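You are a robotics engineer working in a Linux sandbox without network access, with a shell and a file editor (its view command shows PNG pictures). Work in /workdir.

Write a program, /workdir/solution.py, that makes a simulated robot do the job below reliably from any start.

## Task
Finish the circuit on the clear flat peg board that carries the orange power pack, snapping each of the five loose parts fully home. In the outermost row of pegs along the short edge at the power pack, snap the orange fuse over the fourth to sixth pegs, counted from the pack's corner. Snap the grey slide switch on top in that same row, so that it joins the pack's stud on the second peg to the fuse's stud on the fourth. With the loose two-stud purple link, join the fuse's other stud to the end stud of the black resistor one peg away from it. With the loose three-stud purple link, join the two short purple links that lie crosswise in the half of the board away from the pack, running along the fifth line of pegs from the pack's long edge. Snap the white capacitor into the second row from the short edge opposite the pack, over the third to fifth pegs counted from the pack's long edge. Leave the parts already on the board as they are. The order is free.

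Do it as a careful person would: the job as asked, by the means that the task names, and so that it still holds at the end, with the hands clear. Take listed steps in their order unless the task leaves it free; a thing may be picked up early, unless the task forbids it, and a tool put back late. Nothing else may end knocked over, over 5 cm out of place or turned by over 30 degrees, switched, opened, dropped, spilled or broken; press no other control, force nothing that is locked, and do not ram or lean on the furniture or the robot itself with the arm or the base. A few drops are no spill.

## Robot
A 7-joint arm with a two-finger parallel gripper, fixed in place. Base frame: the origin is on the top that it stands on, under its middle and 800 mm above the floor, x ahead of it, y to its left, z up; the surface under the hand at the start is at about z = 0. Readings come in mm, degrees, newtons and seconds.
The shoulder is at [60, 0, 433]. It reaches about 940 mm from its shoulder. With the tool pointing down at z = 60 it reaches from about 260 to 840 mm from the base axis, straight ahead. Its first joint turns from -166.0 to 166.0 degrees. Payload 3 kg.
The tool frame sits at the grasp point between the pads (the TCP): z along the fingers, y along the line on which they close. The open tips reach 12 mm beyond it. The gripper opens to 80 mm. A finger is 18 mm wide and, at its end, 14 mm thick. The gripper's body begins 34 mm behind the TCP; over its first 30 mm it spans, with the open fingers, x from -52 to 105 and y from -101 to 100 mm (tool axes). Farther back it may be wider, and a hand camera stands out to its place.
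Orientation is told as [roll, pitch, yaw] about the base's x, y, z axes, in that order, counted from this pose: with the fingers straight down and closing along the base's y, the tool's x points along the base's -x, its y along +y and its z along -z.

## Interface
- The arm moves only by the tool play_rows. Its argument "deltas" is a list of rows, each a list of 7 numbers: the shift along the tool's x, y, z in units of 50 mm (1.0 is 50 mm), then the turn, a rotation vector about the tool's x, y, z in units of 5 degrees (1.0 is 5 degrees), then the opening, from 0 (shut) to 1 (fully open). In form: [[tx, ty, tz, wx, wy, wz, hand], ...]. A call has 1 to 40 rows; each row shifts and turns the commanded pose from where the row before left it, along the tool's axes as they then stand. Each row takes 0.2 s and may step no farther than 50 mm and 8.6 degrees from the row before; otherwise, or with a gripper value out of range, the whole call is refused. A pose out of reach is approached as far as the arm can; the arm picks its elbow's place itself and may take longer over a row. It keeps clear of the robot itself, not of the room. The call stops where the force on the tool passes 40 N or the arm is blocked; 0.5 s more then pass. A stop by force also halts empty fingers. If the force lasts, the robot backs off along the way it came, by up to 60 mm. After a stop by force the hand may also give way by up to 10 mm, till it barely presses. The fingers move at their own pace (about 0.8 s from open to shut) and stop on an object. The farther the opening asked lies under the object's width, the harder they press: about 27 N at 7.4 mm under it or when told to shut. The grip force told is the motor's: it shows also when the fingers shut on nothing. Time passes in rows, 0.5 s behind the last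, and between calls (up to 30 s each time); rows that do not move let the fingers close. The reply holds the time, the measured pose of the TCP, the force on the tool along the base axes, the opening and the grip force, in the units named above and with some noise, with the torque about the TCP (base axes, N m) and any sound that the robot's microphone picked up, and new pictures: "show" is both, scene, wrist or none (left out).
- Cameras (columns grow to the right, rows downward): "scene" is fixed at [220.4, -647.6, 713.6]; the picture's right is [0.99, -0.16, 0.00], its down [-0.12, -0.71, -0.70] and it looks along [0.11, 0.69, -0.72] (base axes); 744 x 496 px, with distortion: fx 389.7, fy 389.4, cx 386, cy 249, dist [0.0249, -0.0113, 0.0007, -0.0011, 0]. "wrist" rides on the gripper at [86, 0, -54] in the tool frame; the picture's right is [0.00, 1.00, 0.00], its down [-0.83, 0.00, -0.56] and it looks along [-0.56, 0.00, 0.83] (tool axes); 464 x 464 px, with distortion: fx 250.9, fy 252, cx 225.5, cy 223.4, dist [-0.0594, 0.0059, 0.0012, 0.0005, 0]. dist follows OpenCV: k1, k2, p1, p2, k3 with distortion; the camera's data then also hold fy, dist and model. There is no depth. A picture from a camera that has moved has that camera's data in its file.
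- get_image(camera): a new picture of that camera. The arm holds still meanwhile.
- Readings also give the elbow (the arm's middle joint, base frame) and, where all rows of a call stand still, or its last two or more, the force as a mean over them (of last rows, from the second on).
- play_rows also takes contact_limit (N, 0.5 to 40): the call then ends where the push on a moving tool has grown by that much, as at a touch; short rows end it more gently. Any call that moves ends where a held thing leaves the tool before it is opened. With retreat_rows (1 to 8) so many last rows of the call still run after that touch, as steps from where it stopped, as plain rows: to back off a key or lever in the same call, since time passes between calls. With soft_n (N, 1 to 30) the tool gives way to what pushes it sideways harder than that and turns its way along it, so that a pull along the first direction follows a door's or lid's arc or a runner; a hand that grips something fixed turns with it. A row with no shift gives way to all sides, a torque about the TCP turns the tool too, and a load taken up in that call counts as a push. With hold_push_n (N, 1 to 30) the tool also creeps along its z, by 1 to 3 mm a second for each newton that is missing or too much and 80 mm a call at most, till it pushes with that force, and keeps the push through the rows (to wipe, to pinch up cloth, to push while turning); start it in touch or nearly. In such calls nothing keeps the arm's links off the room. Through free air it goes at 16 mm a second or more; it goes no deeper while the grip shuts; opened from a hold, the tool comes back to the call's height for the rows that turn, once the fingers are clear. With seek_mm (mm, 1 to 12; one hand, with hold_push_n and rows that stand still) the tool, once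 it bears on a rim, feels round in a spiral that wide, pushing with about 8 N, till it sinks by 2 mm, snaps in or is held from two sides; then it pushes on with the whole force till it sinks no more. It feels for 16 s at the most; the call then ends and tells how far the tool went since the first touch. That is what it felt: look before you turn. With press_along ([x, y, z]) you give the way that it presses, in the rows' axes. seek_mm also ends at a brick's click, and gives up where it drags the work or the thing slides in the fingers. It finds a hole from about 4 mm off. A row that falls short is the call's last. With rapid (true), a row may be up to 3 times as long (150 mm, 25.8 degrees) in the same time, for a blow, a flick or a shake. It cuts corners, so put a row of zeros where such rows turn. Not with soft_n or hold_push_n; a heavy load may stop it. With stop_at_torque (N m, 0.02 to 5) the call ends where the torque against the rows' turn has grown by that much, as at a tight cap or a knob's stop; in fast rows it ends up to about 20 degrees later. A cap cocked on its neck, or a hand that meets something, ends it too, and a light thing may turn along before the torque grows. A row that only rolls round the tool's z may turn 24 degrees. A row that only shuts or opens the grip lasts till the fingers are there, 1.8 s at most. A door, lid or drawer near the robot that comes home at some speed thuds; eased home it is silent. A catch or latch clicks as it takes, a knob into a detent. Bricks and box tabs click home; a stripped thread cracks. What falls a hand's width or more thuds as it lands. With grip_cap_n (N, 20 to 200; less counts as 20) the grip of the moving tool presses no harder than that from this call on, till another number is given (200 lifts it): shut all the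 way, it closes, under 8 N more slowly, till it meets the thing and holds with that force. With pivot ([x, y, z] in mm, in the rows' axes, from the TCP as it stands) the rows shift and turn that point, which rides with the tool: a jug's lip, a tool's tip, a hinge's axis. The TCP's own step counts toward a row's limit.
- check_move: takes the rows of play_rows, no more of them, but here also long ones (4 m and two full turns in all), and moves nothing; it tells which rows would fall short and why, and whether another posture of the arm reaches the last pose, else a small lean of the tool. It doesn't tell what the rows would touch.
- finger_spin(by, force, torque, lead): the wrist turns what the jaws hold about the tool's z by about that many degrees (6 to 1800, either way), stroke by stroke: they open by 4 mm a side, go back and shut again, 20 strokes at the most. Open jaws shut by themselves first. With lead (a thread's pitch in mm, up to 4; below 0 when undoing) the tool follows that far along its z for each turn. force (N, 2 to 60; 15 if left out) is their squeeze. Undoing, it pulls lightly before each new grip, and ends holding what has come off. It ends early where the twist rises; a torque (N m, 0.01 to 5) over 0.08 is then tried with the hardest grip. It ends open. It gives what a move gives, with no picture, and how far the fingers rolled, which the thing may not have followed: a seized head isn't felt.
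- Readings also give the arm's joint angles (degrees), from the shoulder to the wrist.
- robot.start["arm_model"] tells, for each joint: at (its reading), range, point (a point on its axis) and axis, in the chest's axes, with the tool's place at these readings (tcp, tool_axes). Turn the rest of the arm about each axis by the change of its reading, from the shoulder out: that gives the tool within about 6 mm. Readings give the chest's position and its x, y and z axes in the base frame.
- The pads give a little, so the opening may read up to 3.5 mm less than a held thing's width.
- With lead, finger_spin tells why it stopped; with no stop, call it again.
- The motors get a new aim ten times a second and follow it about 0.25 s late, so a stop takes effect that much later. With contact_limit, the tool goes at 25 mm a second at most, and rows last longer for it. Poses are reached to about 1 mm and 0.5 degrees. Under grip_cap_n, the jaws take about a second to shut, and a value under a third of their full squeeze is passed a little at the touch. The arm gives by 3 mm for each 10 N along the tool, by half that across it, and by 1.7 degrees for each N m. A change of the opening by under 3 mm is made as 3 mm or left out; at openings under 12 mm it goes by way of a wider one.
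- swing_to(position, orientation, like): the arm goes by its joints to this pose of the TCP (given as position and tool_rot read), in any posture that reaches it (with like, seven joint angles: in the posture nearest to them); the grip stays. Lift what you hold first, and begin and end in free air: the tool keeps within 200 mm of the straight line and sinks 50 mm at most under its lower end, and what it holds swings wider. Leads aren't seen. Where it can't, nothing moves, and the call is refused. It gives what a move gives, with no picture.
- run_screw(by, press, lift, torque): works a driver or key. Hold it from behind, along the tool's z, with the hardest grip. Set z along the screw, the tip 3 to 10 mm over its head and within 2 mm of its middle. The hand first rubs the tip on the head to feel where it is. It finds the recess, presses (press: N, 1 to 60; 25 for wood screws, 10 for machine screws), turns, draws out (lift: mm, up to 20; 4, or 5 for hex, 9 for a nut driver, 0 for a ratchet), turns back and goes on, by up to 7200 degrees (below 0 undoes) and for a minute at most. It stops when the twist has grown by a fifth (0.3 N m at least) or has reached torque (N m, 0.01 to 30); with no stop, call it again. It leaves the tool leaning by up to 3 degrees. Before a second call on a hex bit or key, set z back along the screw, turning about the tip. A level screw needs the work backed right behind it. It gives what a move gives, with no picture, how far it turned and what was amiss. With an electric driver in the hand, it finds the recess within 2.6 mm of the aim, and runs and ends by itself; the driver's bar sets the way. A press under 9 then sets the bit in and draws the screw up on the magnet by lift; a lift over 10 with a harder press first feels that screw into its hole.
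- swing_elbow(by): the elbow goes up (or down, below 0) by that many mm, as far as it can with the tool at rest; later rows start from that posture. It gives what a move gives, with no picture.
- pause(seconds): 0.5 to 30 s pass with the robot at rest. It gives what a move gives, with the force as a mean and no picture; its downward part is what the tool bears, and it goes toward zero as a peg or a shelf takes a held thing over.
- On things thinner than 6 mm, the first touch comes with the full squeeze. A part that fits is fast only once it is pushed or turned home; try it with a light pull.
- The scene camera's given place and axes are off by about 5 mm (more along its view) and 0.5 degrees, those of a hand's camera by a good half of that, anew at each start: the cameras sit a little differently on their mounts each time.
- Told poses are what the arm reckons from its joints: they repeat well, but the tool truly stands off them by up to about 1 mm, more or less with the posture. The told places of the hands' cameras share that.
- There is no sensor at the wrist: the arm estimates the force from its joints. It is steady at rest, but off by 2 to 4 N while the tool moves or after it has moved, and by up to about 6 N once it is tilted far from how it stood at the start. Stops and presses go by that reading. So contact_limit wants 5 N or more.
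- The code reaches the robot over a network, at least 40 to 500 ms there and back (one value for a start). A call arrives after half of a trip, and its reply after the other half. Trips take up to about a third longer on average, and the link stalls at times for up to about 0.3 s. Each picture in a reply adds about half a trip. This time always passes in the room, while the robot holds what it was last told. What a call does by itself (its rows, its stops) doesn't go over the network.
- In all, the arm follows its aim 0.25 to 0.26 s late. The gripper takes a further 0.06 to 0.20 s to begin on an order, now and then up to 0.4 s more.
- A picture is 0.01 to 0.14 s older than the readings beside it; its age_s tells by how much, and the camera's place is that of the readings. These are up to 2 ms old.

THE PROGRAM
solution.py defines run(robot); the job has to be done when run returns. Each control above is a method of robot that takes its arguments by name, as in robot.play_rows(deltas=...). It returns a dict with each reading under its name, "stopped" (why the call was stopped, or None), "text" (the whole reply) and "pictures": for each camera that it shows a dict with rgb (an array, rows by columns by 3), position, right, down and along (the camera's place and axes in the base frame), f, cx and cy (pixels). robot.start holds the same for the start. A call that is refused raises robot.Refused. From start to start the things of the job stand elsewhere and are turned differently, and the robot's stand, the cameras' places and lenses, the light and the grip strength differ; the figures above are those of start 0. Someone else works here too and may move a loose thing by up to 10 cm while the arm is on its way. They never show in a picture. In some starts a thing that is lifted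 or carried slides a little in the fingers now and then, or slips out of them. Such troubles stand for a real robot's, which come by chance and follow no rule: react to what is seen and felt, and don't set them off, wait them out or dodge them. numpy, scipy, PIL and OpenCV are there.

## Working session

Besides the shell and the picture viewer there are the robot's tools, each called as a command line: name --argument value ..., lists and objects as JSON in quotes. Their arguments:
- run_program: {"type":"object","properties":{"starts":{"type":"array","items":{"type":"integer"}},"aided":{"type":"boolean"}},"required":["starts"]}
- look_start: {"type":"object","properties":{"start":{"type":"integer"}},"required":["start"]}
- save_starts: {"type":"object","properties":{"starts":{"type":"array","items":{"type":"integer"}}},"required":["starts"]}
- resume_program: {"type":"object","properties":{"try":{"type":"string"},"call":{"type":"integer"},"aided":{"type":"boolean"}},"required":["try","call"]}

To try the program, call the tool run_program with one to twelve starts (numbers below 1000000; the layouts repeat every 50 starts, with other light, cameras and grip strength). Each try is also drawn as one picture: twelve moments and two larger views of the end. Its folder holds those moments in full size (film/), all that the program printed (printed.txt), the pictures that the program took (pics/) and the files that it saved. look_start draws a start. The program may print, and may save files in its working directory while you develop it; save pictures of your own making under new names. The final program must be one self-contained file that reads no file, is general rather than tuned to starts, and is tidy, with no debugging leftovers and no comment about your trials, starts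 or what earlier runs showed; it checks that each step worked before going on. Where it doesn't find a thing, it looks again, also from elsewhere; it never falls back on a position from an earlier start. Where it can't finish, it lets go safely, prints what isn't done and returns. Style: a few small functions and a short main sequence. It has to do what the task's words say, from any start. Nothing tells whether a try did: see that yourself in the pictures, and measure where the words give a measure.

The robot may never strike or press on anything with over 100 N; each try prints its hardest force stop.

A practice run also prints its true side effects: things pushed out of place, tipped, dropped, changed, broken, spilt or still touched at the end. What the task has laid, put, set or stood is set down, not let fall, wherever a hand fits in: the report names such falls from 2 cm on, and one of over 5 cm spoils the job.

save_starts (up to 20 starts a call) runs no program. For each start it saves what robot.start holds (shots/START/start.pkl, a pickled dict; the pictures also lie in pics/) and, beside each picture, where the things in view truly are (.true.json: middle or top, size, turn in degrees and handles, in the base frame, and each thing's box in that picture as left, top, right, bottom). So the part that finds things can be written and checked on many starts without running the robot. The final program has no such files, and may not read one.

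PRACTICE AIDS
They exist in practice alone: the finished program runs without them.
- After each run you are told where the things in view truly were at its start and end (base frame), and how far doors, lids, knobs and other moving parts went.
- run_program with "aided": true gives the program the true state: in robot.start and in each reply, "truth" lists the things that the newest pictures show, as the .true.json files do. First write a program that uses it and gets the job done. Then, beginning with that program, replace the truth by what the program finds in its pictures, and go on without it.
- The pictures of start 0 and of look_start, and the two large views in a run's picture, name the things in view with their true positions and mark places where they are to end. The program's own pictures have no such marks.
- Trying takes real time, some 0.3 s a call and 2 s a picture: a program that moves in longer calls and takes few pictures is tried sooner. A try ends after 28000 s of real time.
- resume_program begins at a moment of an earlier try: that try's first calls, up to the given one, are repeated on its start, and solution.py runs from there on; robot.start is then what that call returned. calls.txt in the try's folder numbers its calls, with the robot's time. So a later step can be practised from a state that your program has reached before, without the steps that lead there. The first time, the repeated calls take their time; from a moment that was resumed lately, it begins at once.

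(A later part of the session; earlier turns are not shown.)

View /workdir/tmp/mont.png

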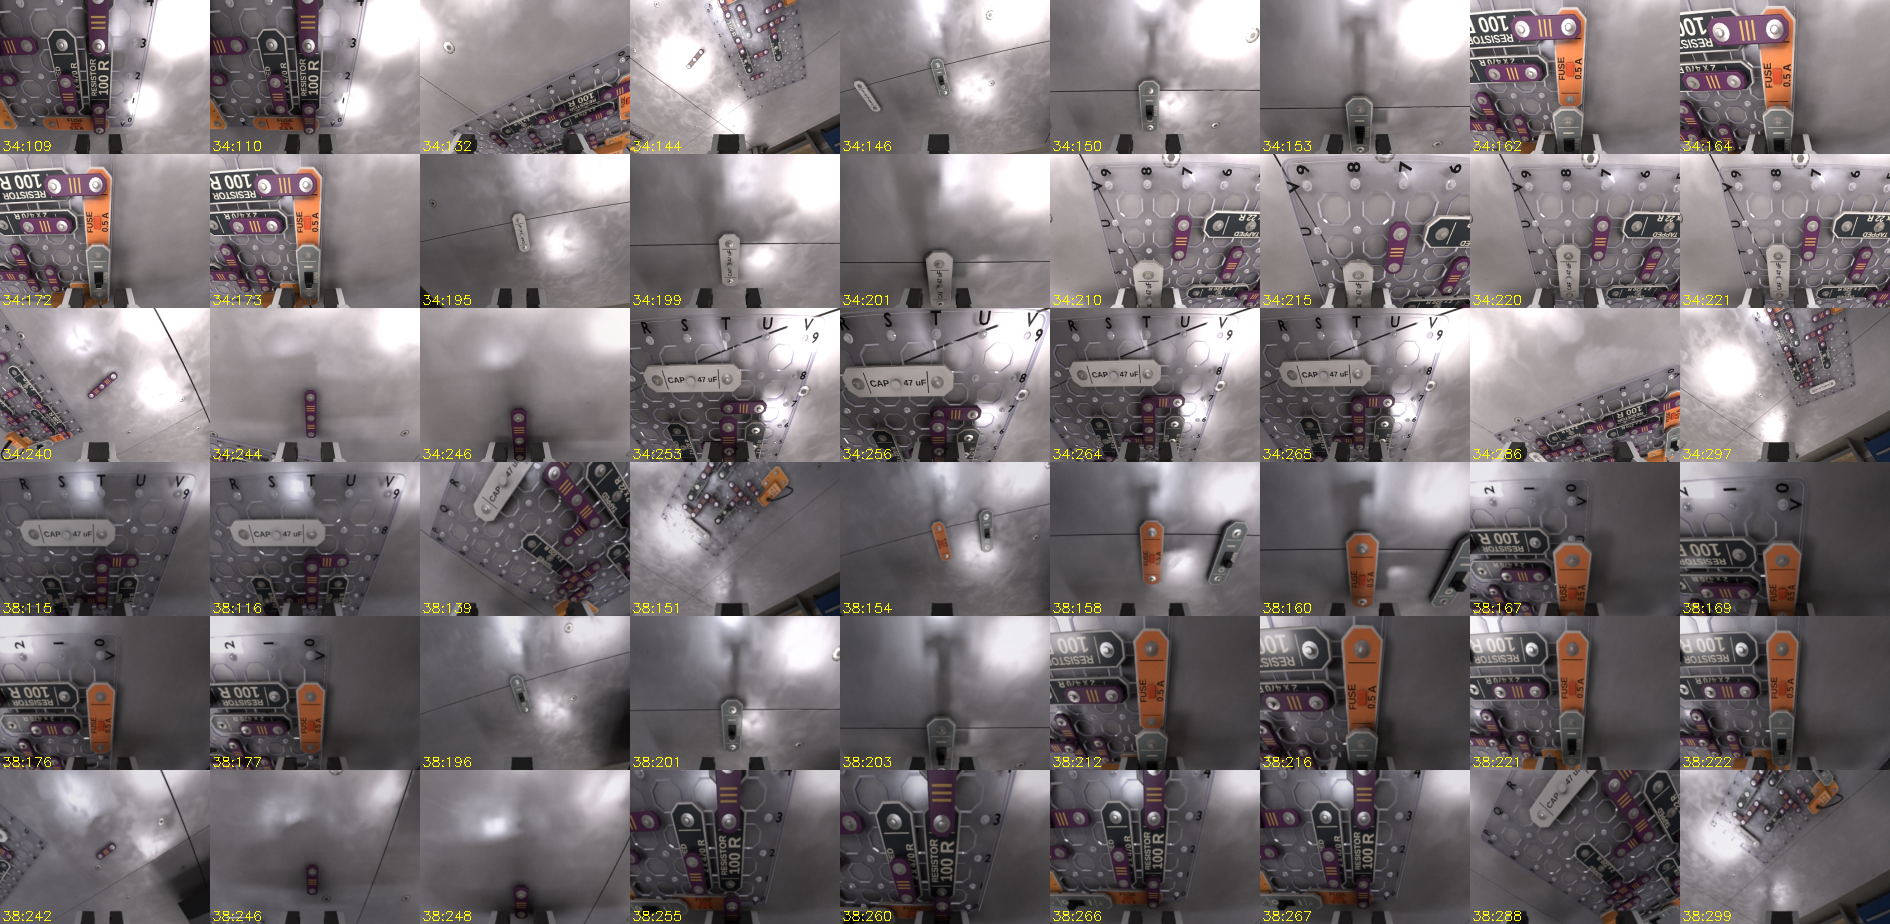

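run_program --starts '[40,41,42,43,44]'

```text
start 40: the program ran to its end; ended at 457 s after 300 calls; force stops 0; side effects: none; picture: runs/079_start40/film.png
truly, at the start (base frame, mm): circuit board middle [808.0, 188.0, 4.0], turned -15.0 degrees; short link middle [530.0, 135.0, 5.0], turned -45.0 degrees; lead middle [688.0, 106.0, 43.0]; upper medium link middle [615.0, 50.0, 5.0], turned -45.0 degrees; jack plug middle [711.0, 133.0, 35.0], turned -15.0 degrees; power pack middle [716.0, 110.0, 16.0], turned -15.0 degrees; main switch middle [549.0, 299.0, 12.0], slid to 0.0 (shut 0.0, open 6.0); slide switch module middle [551.0, 297.0, 5.0], turned -45.0 degrees; short link middle [750.0, 131.0, 10.0], turned -15.0 degrees; short link middle [774.0, 168.0, 17.0], turned -15.0 degrees; lower medium link middle [770.0, 154.0, 10.0], turned -15.0 degrees; fuse module middle [608.0, 354.0, 5.0], turned -45.0 degrees; tapped resistor middle [785.0, 208.0, 10.0], turned -15.0 degrees; short link middle [814.0, 99.0, 17.0], turned -15.0 degrees; tapped resistor middle [818.0, 113.0, 10.0], turned -15.0 degrees; short link middle [825.0, 198.0, 10.0], turned -15.0 degrees
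truly, at the end (base frame, mm): circuit board middle [805.0, 187.0, 4.0], turned -13.0 degrees; jack plug middle [710.0, 130.0, 35.0], turned -13.0 degrees; short link middle [772.0, 166.0, 17.0], turned -13.0 degrees; tapped resistor middle [781.0, 207.0, 10.0], turned -13.0 degrees; upper medium link middle [842.0, 222.0, 17.0], turned -13.0 degrees; lead middle [688.0, 102.0, 43.0]; short link middle [822.0, 197.0, 10.0], turned -13.0 degrees; lower medium link middle [769.0, 152.0, 10.0], turned -13.0 degrees; capacitor module middle [827.0, 282.0, 10.0], turned -12.0 degrees; short link middle [749.0, 128.0, 10.0], turned -13.0 degrees; short link middle [862.0, 246.0, 10.0], turned -13.0 degrees; power pack middle [716.0, 106.0, 16.0], turned -13.0 degrees; short link middle [854.0, 147.0, 17.0], turned -13.0 degrees; tapped resistor middle [863.0, 188.0, 10.0], turned -13.0 degrees; short link middle [814.0, 99.0, 17.0], turned -13.0 degrees; main switch middle [747.0, 71.0, 25.0], slid to 0.0 (shut 0.0, open 6.0)
truly, parts that move: main switch slides from 0 (shut) to 6 (open) mm: 0 at the start, 0 to 0 on the way, 0 at the end
Fitted: the fuse.
Fitted: the switch.
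Fitted: the capacitor.
Fitted: the two-stud link.
Fitted: the three-stud link.

start 41: the program ran to its end; ended at 713 s after 372 calls; force stops 0; side effects: none; picture: runs/079_start41/film.png
truly, at the start (base frame, mm): circuit board middle [446.0, 64.0, 4.0], turned 11.0 degrees; upper medium link middle [220.0, 250.0, 5.0], turned -90.0 degrees; short link middle [220.0, 370.0, 5.0], turned -90.0 degrees; short link middle [474.0, 141.0, 10.0], turned 11.0 degrees; main switch middle [350.0, 473.0, 12.0], slid to 0.0 (shut 0.0, open 6.0); slide switch module middle [350.0, 470.0, 5.0], turned -90.0 degrees; fuse module middle [430.0, 470.0, 5.0], turned -90.0 degrees; tapped resistor middle [416.0, 72.0, 10.0], turned 11.0 degrees; short link middle [457.0, 80.0, 10.0], turned 11.0 degrees; tapped resistor middle [498.0, 88.0, 10.0], turned 11.0 degrees; short link middle [424.0, 31.0, 17.0], turned 11.0 degrees; capacitor module middle [510.0, 470.0, 6.0], turned -90.0 degrees; lower medium link middle [427.0, 17.0, 10.0], turned 11.0 degrees; short link middle [506.0, 47.0, 17.0], turned 11.0 degrees; jack plug middle [382.0, -27.0, 35.0], turned 11.0 degrees; short link middle [418.0, -13.0, 10.0], turned 11.0 degrees
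truly, at the end (base frame, mm): circuit board middle [447.0, 66.0, 4.0], turned 11.0 degrees; upper medium link middle [466.0, 113.0, 17.0], turned 11.0 degrees; short link middle [474.0, 143.0, 10.0], turned 11.0 degrees; short link middle [458.0, 83.0, 10.0], turned 11.0 degrees; tapped resistor middle [499.0, 91.0, 10.0], turned 11.0 degrees; short link middle [507.0, 49.0, 17.0], turned 11.0 degrees; capacitor module middle [428.0, 162.0, 10.0], turned -170.0 degrees; tapped resistor middle [417.0, 74.0, 10.0], turned 11.0 degrees; short link middle [425.0, 33.0, 17.0], turned 11.0 degrees; lower medium link middle [427.0, 19.0, 10.0], turned 11.0 degrees; tapped resistor middle [488.0, 3.0, 10.0], turned 11.0 degrees; resistor module middle [515.0, 8.0, 10.0], turned 11.0 degrees; short link middle [491.0, -11.0, 17.0], turned 11.0 degrees; short link middle [419.0, -11.0, 10.0], turned 11.0 degrees; jack plug middle [383.0, -25.0, 35.0], turned 11.0 degrees; short link middle [523.0, -33.0, 17.0], turned 11.0 degrees
truly, parts that move: main switch slides from 0 (shut) to 6 (open) mm: 0 at the start, 0 to 0 on the way, 0 at the end
Setback: stopped in row 9: the held thing left the tool; the commanded pose is now the measured one
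Setback: stopped in row 3: the held thing left the tool; the commanded pose is now the measured one
Setback: stopped in row 15: the held thing left the tool; the commanded pose is now the measured one
Setback: stopped in row 10: the held thing left the tool; the commanded pose is now the measured one
Fitted: the fuse.
Fitted: the switch.
Fitted: the capacitor.
Fitted: the two-stud link.
Fitted: the three-stud link.

start 42: the program ran to its end; ended at 395 s after 285 calls; force stops 0; side effects: none; picture: runs/079_start42/film.png
truly, at the start (base frame, mm): circuit board middle [827.0, 83.0, 4.0], turned -15.0 degrees; main switch middle [408.0, 229.0, 12.0], slid to 0.0 (shut 0.0, open 6.0); slide switch module middle [410.0, 226.0, 5.0], turned -45.0 degrees; fuse module middle [467.0, 283.0, 5.0], turned -45.0 degrees; capacitor module middle [523.0, 340.0, 6.0], turned -45.0 degrees; short link middle [389.0, 64.0, 5.0], turned -45.0 degrees; upper medium link middle [474.0, -21.0, 5.0], turned -45.0 degrees; medium link middle [749.0, 427.0, 43.0], turned -45.0 degrees; lead middle [706.0, 2.0, 43.0]
truly, at the end (base frame, mm): circuit board middle [826.0, 84.0, 4.0], turned -12.0 degrees; jack plug middle [731.0, 25.0, 35.0], turned -12.0 degrees; short link middle [793.0, 62.0, 17.0], turned -12.0 degrees; tapped resistor middle [801.0, 103.0, 10.0], turned -12.0 degrees; lead middle [710.0, -4.0, 43.0]; upper medium link middle [862.0, 120.0, 17.0], turned -11.0 degrees; short link middle [842.0, 95.0, 10.0], turned -12.0 degrees; lower medium link middle [790.0, 49.0, 10.0], turned -12.0 degrees; capacitor module middle [846.0, 180.0, 10.0], turned -12.0 degrees; red led module middle [871.0, 352.0, 150.0], turned -45.0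 degrees; short link middle [771.0, 24.0, 10.0], turned -12.0 degrees; short link middle [881.0, 144.0, 10.0], turned -12.0 degrees; power pack middle [738.0, 2.0, 16.0], turned -12.0 degrees; short link middle [875.0, 45.0, 17.0], turned -12.0 degrees; tapped resistor middle [883.0, 87.0, 10.0], turned -12.0 degrees; short link middle [836.0, -4.0, 17.0], turned -12.0 degrees
truly, parts that move: main switch slides from 0 (shut) to 6 (open) mm: 0 at the start, 0 to 0 on the way, 0 at the end
Fitted: the fuse.
Fitted: the switch.
Fitted: the capacitor.
Fitted: the two-stud link.
Fitted: the three-stud link.

start 43: the program ran to its end; ended at 291 s after 189 calls; force stops 0; side effects: none; picture: runs/079_start43/film.png
truly, at the start (base frame, mm): circuit board middle [791.0, 141.0, 4.0], turned -173.0 degrees; main switch middle [408.0, 228.0, 12.0], slid to 0.0 (shut 0.0, open 6.0); slide switch module middle [410.0, 226.0, 5.0], turned -45.0 degrees; fuse module middle [467.0, 283.0, 5.0], turned -45.0 degrees; capacitor module middle [523.0, 339.0, 6.0], turned -45.0 degrees; short link middle [389.0, 64.0, 5.0], turned -45.0 degrees
truly, at the end (base frame, mm): circuit board middle [793.0, 139.0, 4.0], turned -173.0 degrees; upper medium link middle [770.0, 94.0, 17.0], turned 6.0 degrees; short link middle [734.0, 160.0, 17.0], turned -173.0 degrees; short link middle [817.0, 170.0, 17.0], turned -173.0 degrees; short link middle [780.0, 123.0, 10.0], turned -173.0 degrees; tapped resistor middle [739.0, 118.0, 10.0], turned -173.0 degrees; jack plug middle [863.0, 225.0, 35.0], turned -173.0 degrees; tapped resistor middle [822.0, 128.0, 10.0], turned -173.0 degrees; short link middle [755.0, 219.0, 17.0], turned -173.0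 degrees; lower medium link middle [815.0, 184.0, 10.0], turned -173.0 degrees; tapped resistor middle [756.0, 205.0, 10.0], turned -173.0 degrees; short link middle [759.0, 64.0, 10.0], turned -173.0 degrees; resistor module middle [728.0, 201.0, 10.0], turned -173.0 degrees; lead middle [874.0, 259.0, 43.0]; short link middle [826.0, 213.0, 10.0], turned -173.0 degrees; capacitor module middle [804.0, 42.0, 10.0], turned -173.0 degrees
truly, parts that move: main switch slides from 0 (shut) to 6 (open) mm: 0 at the start, 0 to 0 on the way, 0 at the end
Setback: the board has moved
Setback: the board has moved
Setback: the board has moved
Setback: the board has moved
Setback: the board has moved
Setback: the board has moved
Setback: the board has moved
Setback: the board has moved
Not done: the fuse isn't snapped home.
Not done: the switch isn't snapped home.
Fitted: the capacitor.
Not done: the two-stud link isn't snapped home.
Fitted: the three-stud link.

start 44: the program ran to its end; ended at 687 s after 434 calls; force stops 0; side effects: none; picture: runs/079_start44/film.png
truly, at the start (base frame, mm): circuit board middle [505.0, 647.0, 4.0], turned 11.0 degrees; upper medium link middle [350.0, 320.0, 5.0], turned 0.0 degrees; short link middle [230.0, 320.0, 5.0], turned 0.0 degrees; lead middle [433.0, 521.0, 43.0]; jack plug middle [441.0, 556.0, 35.0], turned 11.0 degrees; power pack middle [456.0, 537.0, 16.0], turned 11.0 degrees; short link middle [477.0, 570.0, 10.0], turned 11.0 degrees; main switch middle [127.0, 450.0, 12.0], slid to 0.0 (shut 0.0, open 6.0); slide switch module middle [130.0, 450.0, 5.0], turned 0.0 degrees; short link middle [549.0, 570.0, 17.0], turned 11.0 degrees; lower medium link middle [486.0, 600.0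, 10.0], turned 11.0 degrees; short link middle [483.0, 614.0, 17.0], turned 11.0 degrees; tapped resistor middle [546.0, 584.0, 10.0], turned 11.0 degrees; fuse module middle [130.0, 530.0, 5.0], turned 0.0 degrees; resistor module middle [574.0, 589.0, 10.0], turned 11.0 degrees; tapped resistor middle [475.0, 655.0, 10.0], turned 11.0 degrees
truly, at the end (base frame, mm): circuit board middle [506.0, 637.0, 4.0], turned 12.0 degrees; jack plug middle [443.0, 545.0, 35.0], turned 12.0 degrees; lead middle [436.0, 510.0, 43.0]; short link middle [484.0, 604.0, 17.0], turned 12.0 degrees; tapped resistor middle [475.0, 645.0, 10.0], turned 12.0 degrees; red led module middle [368.0, 865.0, 150.0], turned 0.0 degrees; lower medium link middle [487.0, 590.0, 10.0], turned 12.0 degrees; power pack middle [459.0, 526.0, 16.0], turned 12.0 degrees; short link middle [479.0, 560.0, 10.0], turned 12.0 degrees; upper medium link middle [524.0, 684.0, 17.0], turned 12.0 degrees; short link middle [517.0, 653.0, 10.0], turned 12.0 degrees; short link middle [340.0, 853.0, 110.0], turned 0.0 degrees; capacitor module middle [485.0, 733.0, 10.0], turned 14.0 degrees; main switch middle [502.0, 507.0, 25.0], slid to 0.0 (shut 0.0, open 6.0); short link middle [566.0, 621.0, 17.0], turned 12.0 degrees; short link middle [551.0, 561.0, 17.0], turned 12.0 degrees
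truly, parts that move: main switch slides from 0 (shut) to 6 (open) mm: 0 at the start, 0 to 0 on the way, 0 at the end
Setback: stopped in row 10: the held thing left the tool; the commanded pose is now the measured one
Setback: the board has moved
Fitted: the fuse.
Fitted: the switch.
Fitted: the capacitor.
Fitted: the two-stud link.
Fitted: the three-stud link.
```

```bash
cd /workdir; ls runs | tail -8; cat runs/079_start43/printed.txt | head -80; diff solution.py tmp/final_candidate.py && echo same; wc -l solution.py
```

```text
078_start37
078_start38
078_start39
079_start40
079_start41
079_start42
079_start43
079_start44
Setback: the board has moved
Setback: the board has moved
Setback: the board has moved
Setback: the board has moved
Setback: the board has moved
Setback: the board has moved
Setback: the board has moved
Setback: the board has moved
Not done: the fuse isn't snapped home.
Not done: the switch isn't snapped home.
Fitted: the capacitor.
Not done: the two-stud link isn't snapped home.
Fitted: the three-stud link.
same
1298 solution.py
```

```bash
cd /workdir; grep -n "^def \|^class \|    def " solution.py
```

```text
83:class Setback(Exception):
89:def pose(x=0.0, y=0.0, z=0.0, yaw=0.0, pitch=0.0, roll=0.0):
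96:def apply(T, points):
100:def heading(T):
104:def wrap(angle, middle=0.0):
108:def seated(seat):
113:def grid(half_x, half_y, scale):
119:def outline(name, T, points):
127:def spine(name, T):
132:def apart(name, T, other):
138:def relief(name, T, points):
145:def fingers(hand, opening):
151:def gripping(grip):
158:def pinching(lean):
163:def grips(name):
173:def span(name, grip):
177:def opening_for(name, grip):
181:def is_bare(points, margin):
186:def off_board(board, points):
193:class View:
196:    def __init__(self, picture, mount=np.eye(4), on_hand=True):
209:    def project(self, points):
219:    def pixels(self, points):
225:    def shows(self, points):
228:    def mask(self, name, T, clear):
234:    def sample(self, points):
238:    def purple(self, points):
245:def paint(image, points, name, T, scale):
250:    def fill(distance, colour):
254:    def bar(at, half_x, half_y):
273:def tones(image, wide):
281:def pattern(name, yaw, ground):
302:def spot(view, name, height):
328:def edges(image):
336:def face(name, margin, scale):
343:def expected_edges(view, name, T, at, margin, scale):
350:def seen_edges(view, name, T, margin, scale):
355:def match(seen, model):
365:def shape_fit(view, name, T):
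375:def is_underside(view, name, T):
381:def likeness(views, name, T):
388:def resembles(views, name, T):
397:def is_on_edge(views, name, T):
403:def recognise(view, name, wanted):
414:def stray_link(views, name, place, known, wanted):
438:def marks(name):
445:def sight(view, parts, T, play):
464:def refine(views, parts, T, freedom, plays, mount_freedom=np.zeros(6)):
472:    def misses(change):
477:    def residuals(change, tolerance):
491:def dark_places(views, board):
503:def polar(T):
511:def from_polar(distance, bearing, height, twist=0.0, pitch=0.0, roll=0.0):
515:def route(start, goal, step=35.0):
525:def at_height(T, height):
529:def perch(T, height=150, twist=None):
535:def pressing(point, yaw, lean):
540:def pressings(point, shift):
553:class Arm:
554:    def __init__(self, robot):
560:    def hand(self):
564:    def force(self):
568:    def clicks(self):
571:    def note(self, reply):
579:    def rows(self, path):
585:    def play(self, path, **options):
592:    def move(self, goal, within=3.0):
605:    def rise(self, height=SAFE):
609:    def swing(self, goal):
619:    def leave_mast(self):
626:    def soar(self, goal):
634:    def approach(self, goal, opening):
640:    def travel(self, goal, height):
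647:    def touch(self, goal):
651:    def open(self, opening):
655:    def press(self, goal, aslant):
669:    def tap(self, top, way):
676:    def slide(self, shift):
681:    def drag(self, start, shift):
692:class Bench:
695:    def __init__(self, robot):
713:    def parts(self):
716:    def known_parts(self, but=None):
721:    def open_seats(self):
724:    def snapped(self):
727:    def unlatched(self):
733:    def look(self):
736:    def look_from(self, T, height, twist):
740:    def look_round(self, T, height, spread=0):
745:    def track_board(self, view):
753:    def check_board(self, view):
758:    def board_in(self, view):
765:    def find_board(self, places):
774:    def calibrate(self, high):
785:    def survey(self):
800:    def is_open(self, points):
804:    def on_table(self, name, T):
809:    def note_parts(self, view, names):
820:    def search(self, names, first=()):
836:    def is_known(self, name, T):
841:    def search_closely(self, name, place):
858:    def locate(self, name):
871:    def track_part(self, view, name, T, freedom, plays):
878:    def track_load(self, view):
888:    def has_room(self, hand, spare=0):
894:    def clash(self, points, name=None):
902:    def is_free(self, hand, spare=0):
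906:    def trouble(self, name, T, grip):
914:    def best_grip(self, name, T):
916:        def cost(grip):
924:    def side(self, seat, board, spare=0):
931:    def sweep(self, shift):
935:    def in_the_way(self, shift):
939:    def board_can_slide(self, shift):
944:    def handle(self, shift):
952:    def plan_slide(self, groups):
962:    def rolling(self, name, T, spare=0):
973:    def is_handy(self, T):
980:    def free_place(self, boards):
996:    def slide_board(self, shift):
1010:    def bring_in_reach(self, seat):
1021:    def return_board(self):
1031:    def pick(self, name, T, grip):
1055:    def release(self):
1061:    def carry(self, goal):
1069:    def place(self, seat):
1083:    def miss(self, seat):
1091:    def square(self, seat):
1105:    def hover(self, seat, side):
1108:    def push(self, seat, side, aslant=np.zeros(2)):
1116:    def tap(self, seat, side):
1132:    def snap(self, seat, side):
1146:    def secure(self):
1154:    def press_again(self, seat):
1163:    def lay_aside(self, boards=()):
1171:    def draw_clear(self, name, T):
1180:    def draw_near(self, name, T):
1193:    def move_aside(self, name, T, boards=()):
1206:    def roll_over(self, name, upright):
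1221:    def fetch(self, name, found, grip):
1234:    def next_seat(self):
1244:    def fit(self, seat):
1257:    def free_hand(self):
1271:    def persist(self, step, *args):
1284:def run(robot):
```

```bash
cd /workdir; sed -n 1,190p solution.py
```

```text
"""Snaps five loose parts into the clear peg board that carries the power pack.

Lengths are in mm, angles in degrees, and a pose is a 4 x 4 matrix. The board's frame lies on the
table under its middle, with y along the long edge and the pack in the corner of negative x and y.
A part's frame lies under its middle, with x along it. The hand's frame lies at the grasp point,
with z up the fingers and the camera on the side of negative x.
"""
import re
from collections import namedtuple
from functools import lru_cache
from itertools import islice

import cv2
import numpy as np
from numpy.linalg import inv, norm
from scipy import ndimage
from scipy.optimize import least_squares
from scipy.spatial import cKDTree
from scipy.spatial.transform import Rotation

Kind = namedtuple("Kind", "length width studs colour ink least", defaults=[None])
Grip = namedtuple("Grip", "at side skew lean across cant high", defaults=[0] * 7)
Seat = namedtuple("Seat", "name x y turn layer grip press after", defaults=[Grip(), 0, None])

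PURPLE, ORANGE, BLACK, GREY = (105, 40, 100), (235, 120, 50), (45, 50, 50), (115, 128, 125)
WHITE, SILVER, YELLOW = (215, 215, 210), (170, 170, 170), (225, 170, 90)
KINDS = {
    "two-stud link": Kind(42, 13, (-14, 14), PURPLE, None, (0.58, 0.54)),
    "three-stud link": Kind(70, 13, (-28, 0, 28), PURPLE, None, (0.58, 0.54)),
    "fuse": Kind(78, 22, (-28, 28), ORANGE, BLACK, (0.6, 0.45)),
    "switch": Kind(78, 22, (-28, 28), GREY, WHITE, (0.6, 0.33)),
    "capacitor": Kind(78, 22, (-28, 28), WHITE, BLACK, (0.6, 0.58)),
    "resistor": Kind(78, 22, (-28, 28), BLACK, WHITE),
    "tapped resistor": Kind(78, 22, (-28, 0, 28), BLACK, WHITE),
}
FITTED = [
    Seat("resistor", 56, -70, 90, 1), Seat("tapped resistor", 28, -70, 90, 1),
    Seat("tapped resistor", 56, 14, 90, 1), Seat("tapped resistor", -28, 14, 90, 1),
    Seat("three-stud link", -28, -42, 0, 1), Seat("two-stud link", -42, -70, 0, 1),
    Seat("two-stud link", 14, 14, 0, 1), Seat("two-stud link", 42, 70, 0, 1),
    Seat("two-stud link", -28, -28, 90, 2), Seat("two-stud link", 28, -84, 90, 2),
    Seat("two-stud link", 56, -28, 90, 2),
]
WANTED = [
    Seat("fuse", 28, -126, 0, 1, grip=Grip(-24, high=1)),
    Seat("switch", -28, -126, 0, 2, press=-8, after="fuse"),
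    Seat("capacitor", 0, 98, 0, 1),
    Seat("two-stud link", 56, -112, 90, 2, grip=Grip(-4), after="fuse"),
    Seat("three-stud link", 28, 42, 90, 2),
]
SWITCH = WANTED[1]
SPRINGY = [WANTED[0], FITTED[0], FITTED[-1], WANTED[3], SWITCH]  # parts that a press may spring, bottom up
BOARD = np.array([97.5, 139.5])  # half its size
PLATE, BODY, STUD = 4.5, 7.5, 2.5  # heights of a part's foot on the board, of the part and of a stud or peg
BLOCKS = [  # middle, half size and height
    (0, 0, 100, 142, 2.5),  # the board
    (-70, -112, 26, 27, 32),  # the pack
    (-88, -98, 32, 45, 72),  # its lead
]
FINE = 4  # samples per mm in close matching
BLUR = 0.7  # the camera's blur in pixels

SHOULDER = np.array([60.0, 0.0])
WRIST = (0, 0, 207)
REACH = (305, 760)  # distances of the wrist from the shoulder at which the hand works well
FINE_REACH = 748  # the farthest for fitting a part
TWIST = (-108, 200)  # the wrist's range about the line from the shoulder
TIP = 11.8  # from the grasp point to the fingertips
GAP = 2.8  # the fingertips stay this far above a held part's foot, clear of the pegs
ASTRIDE = 13  # the opening at which the fingers press on the switch either side of its slider
SAFE = 95  # height at which the empty hand clears all on the board
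CARRY = 30  # height of a carried part's foot, clear of the parts on the board
PROFILE = ((-110, 34), (-70, 34), (52, 40), (52, 150), (52, 210), (52, 270))  # the camera and the wrist from the side
PALM = ([(x, y, 34) for x in (-35, 0, 35) for y in range(-105, 106, 15)]
        + [(x, y, z) for x, z in PROFILE for y in (-25, 0, 25)])
HANDLES = np.array(sorted(([x, y, PLATE] for x in range(-91, 92, 7) for y in range(-112, 113, 28)), key=norm))
ROLL = (50, -24)  # how far the hand can lean either way at the table
ROLL_REACH = (497, 565)  # distances from the shoulder at which it can
TRIES = 8
SHIFTS = sorted(np.mgrid[-350:351:10, -350:351:10].reshape(2, -1).T, key=norm)


class Setback(Exception):
    """A step didn't work out."""


# Geometry

def pose(x=0.0, y=0.0, z=0.0, yaw=0.0, pitch=0.0, roll=0.0):
    T = np.eye(4)
    T[:3, :3] = Rotation.from_euler("xyz", [roll, pitch, yaw], degrees=True).as_matrix()
    T[:3, 3] = x, y, z
    return T


def apply(T, points):
    return np.asarray(points, float) @ T[:3, :3].T + T[:3, 3]


def heading(T):
    return np.degrees(np.arctan2(T[1, 0], T[0, 0]))


def wrap(angle, middle=0.0):
    return (angle - middle + 180) % 360 - 180 + middle


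def seated(seat):
    """The pose in the board's frame of a part that is home."""
    return pose(seat.x, seat.y, PLATE + (seat.layer - 1) * BODY, seat.turn)


def grid(half_x, half_y, scale):
    nx, ny = round(half_x * scale), round(half_y * scale)
    y, x = np.mgrid[-ny:ny + 1, -nx:nx + 1] / scale
    return np.dstack([x, y, 0 * x])


def outline(name, T, points):
    """Signed distance of points from the eight-sided outline of a part that lies at T."""
    kind = KINDS[name]
    x, y, _ = np.moveaxis(abs(apply(inv(T), points)), -1, 0)
    dx, dy = x - kind.length / 2, y - kind.width / 2
    return np.maximum(np.maximum(dx, dy), (dx + dy + 0.275 * kind.width) / np.sqrt(2))


def spine(name, T):
    """Points along the middle line of a part that lies at T."""
    return apply(T, [[x, 0, 0] for x in np.linspace(-0.5, 0.5, 5) * KINDS[name].length])


def apart(name, T, other):
    """How far a part that lies at T is beside another pose at the most, whichever way round it lies."""
    line = spine(name, other)
    return min(norm((spine(name, T) - way)[:, :2], axis=1).max() for way in (line, line[::-1]))


def relief(name, T, points):
    """How high a part that lies at T stands at points or close beside them."""
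    x, y, _ = apply(inv(T), points).T
    on_stud = np.any([np.hypot(x - at, y) < 5 for at in KINDS[name].studs], 0)
    return (outline(name, T, points) < 2.5) * (T[2, 3] + BODY + STUD * on_stud)


def fingers(hand, opening):
    """Points all over the fingers' ends."""
    across = opening / 2 + np.linspace(0, 14, 4)
    return apply(hand, [[x, y, z] for x in np.linspace(-9, 9, 5) for y in (*across, *-across) for z in (-TIP, -2, 8)])


def gripping(grip):
    """The hand's pose in the frame of a part that it grips; a leaning hand has its lowest corner at the place."""
    place = pose(grip.at, grip.across, yaw=grip.side + grip.skew)
    tips = pose(-grip.lean / 5.5, 0, GAP + grip.high + grip.lean / 10, pitch=grip.lean, roll=grip.cant)
    return place @ tips @ pose(z=TIP)


def pinching(lean):
    """The pose of a leaning hand whose fingertips just clear the table, at a link that lies across at the origin."""
    return pose(z=7.3, pitch=lean) @ pose(-2.2, 0, TIP - 2.2)


def grips(name):
    """Ways to grip a part by its sides, or a link by its ends. Gripped askew or canted, it turns square."""
    steps = int(KINDS[name].length / 6) - 2
    ways = [Grip(3 * step) for step in range(-steps, steps + 1)]
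    ways += [Grip(side=90, across=across) for across in (-8, -4, 0, 4, 8) if "link" in name]
    ways = [way._replace(lean=lean) for way in ways for lean in (0, 12, 24, 32, 40)]
    ways += [Grip(skew=skew) for skew in (-40, -20, 20, 40)] + [Grip(cant=cant) for cant in (-5, 5)]
    return [way._replace(side=way.side + turn) for way in ways for turn in (0, 180)]


def span(name, grip):
    return KINDS[name].length if grip.side % 180 else KINDS[name].width


def opening_for(name, grip):
    return span(name, grip) + 8 + 0.8 * abs(grip.skew)


def is_bare(points, margin):
    """Which points of the board stay clear of all parts, also when the circuit is finished."""
    return np.all([outline(seat.name, seated(seat), points) > margin for seat in FITTED + WANTED], 0)


def off_board(board, points):
    """Signed distance of points from the board's outline."""
    return (abs(apply(inv(board), points)[..., :2]) - BOARD).max(-1)
```

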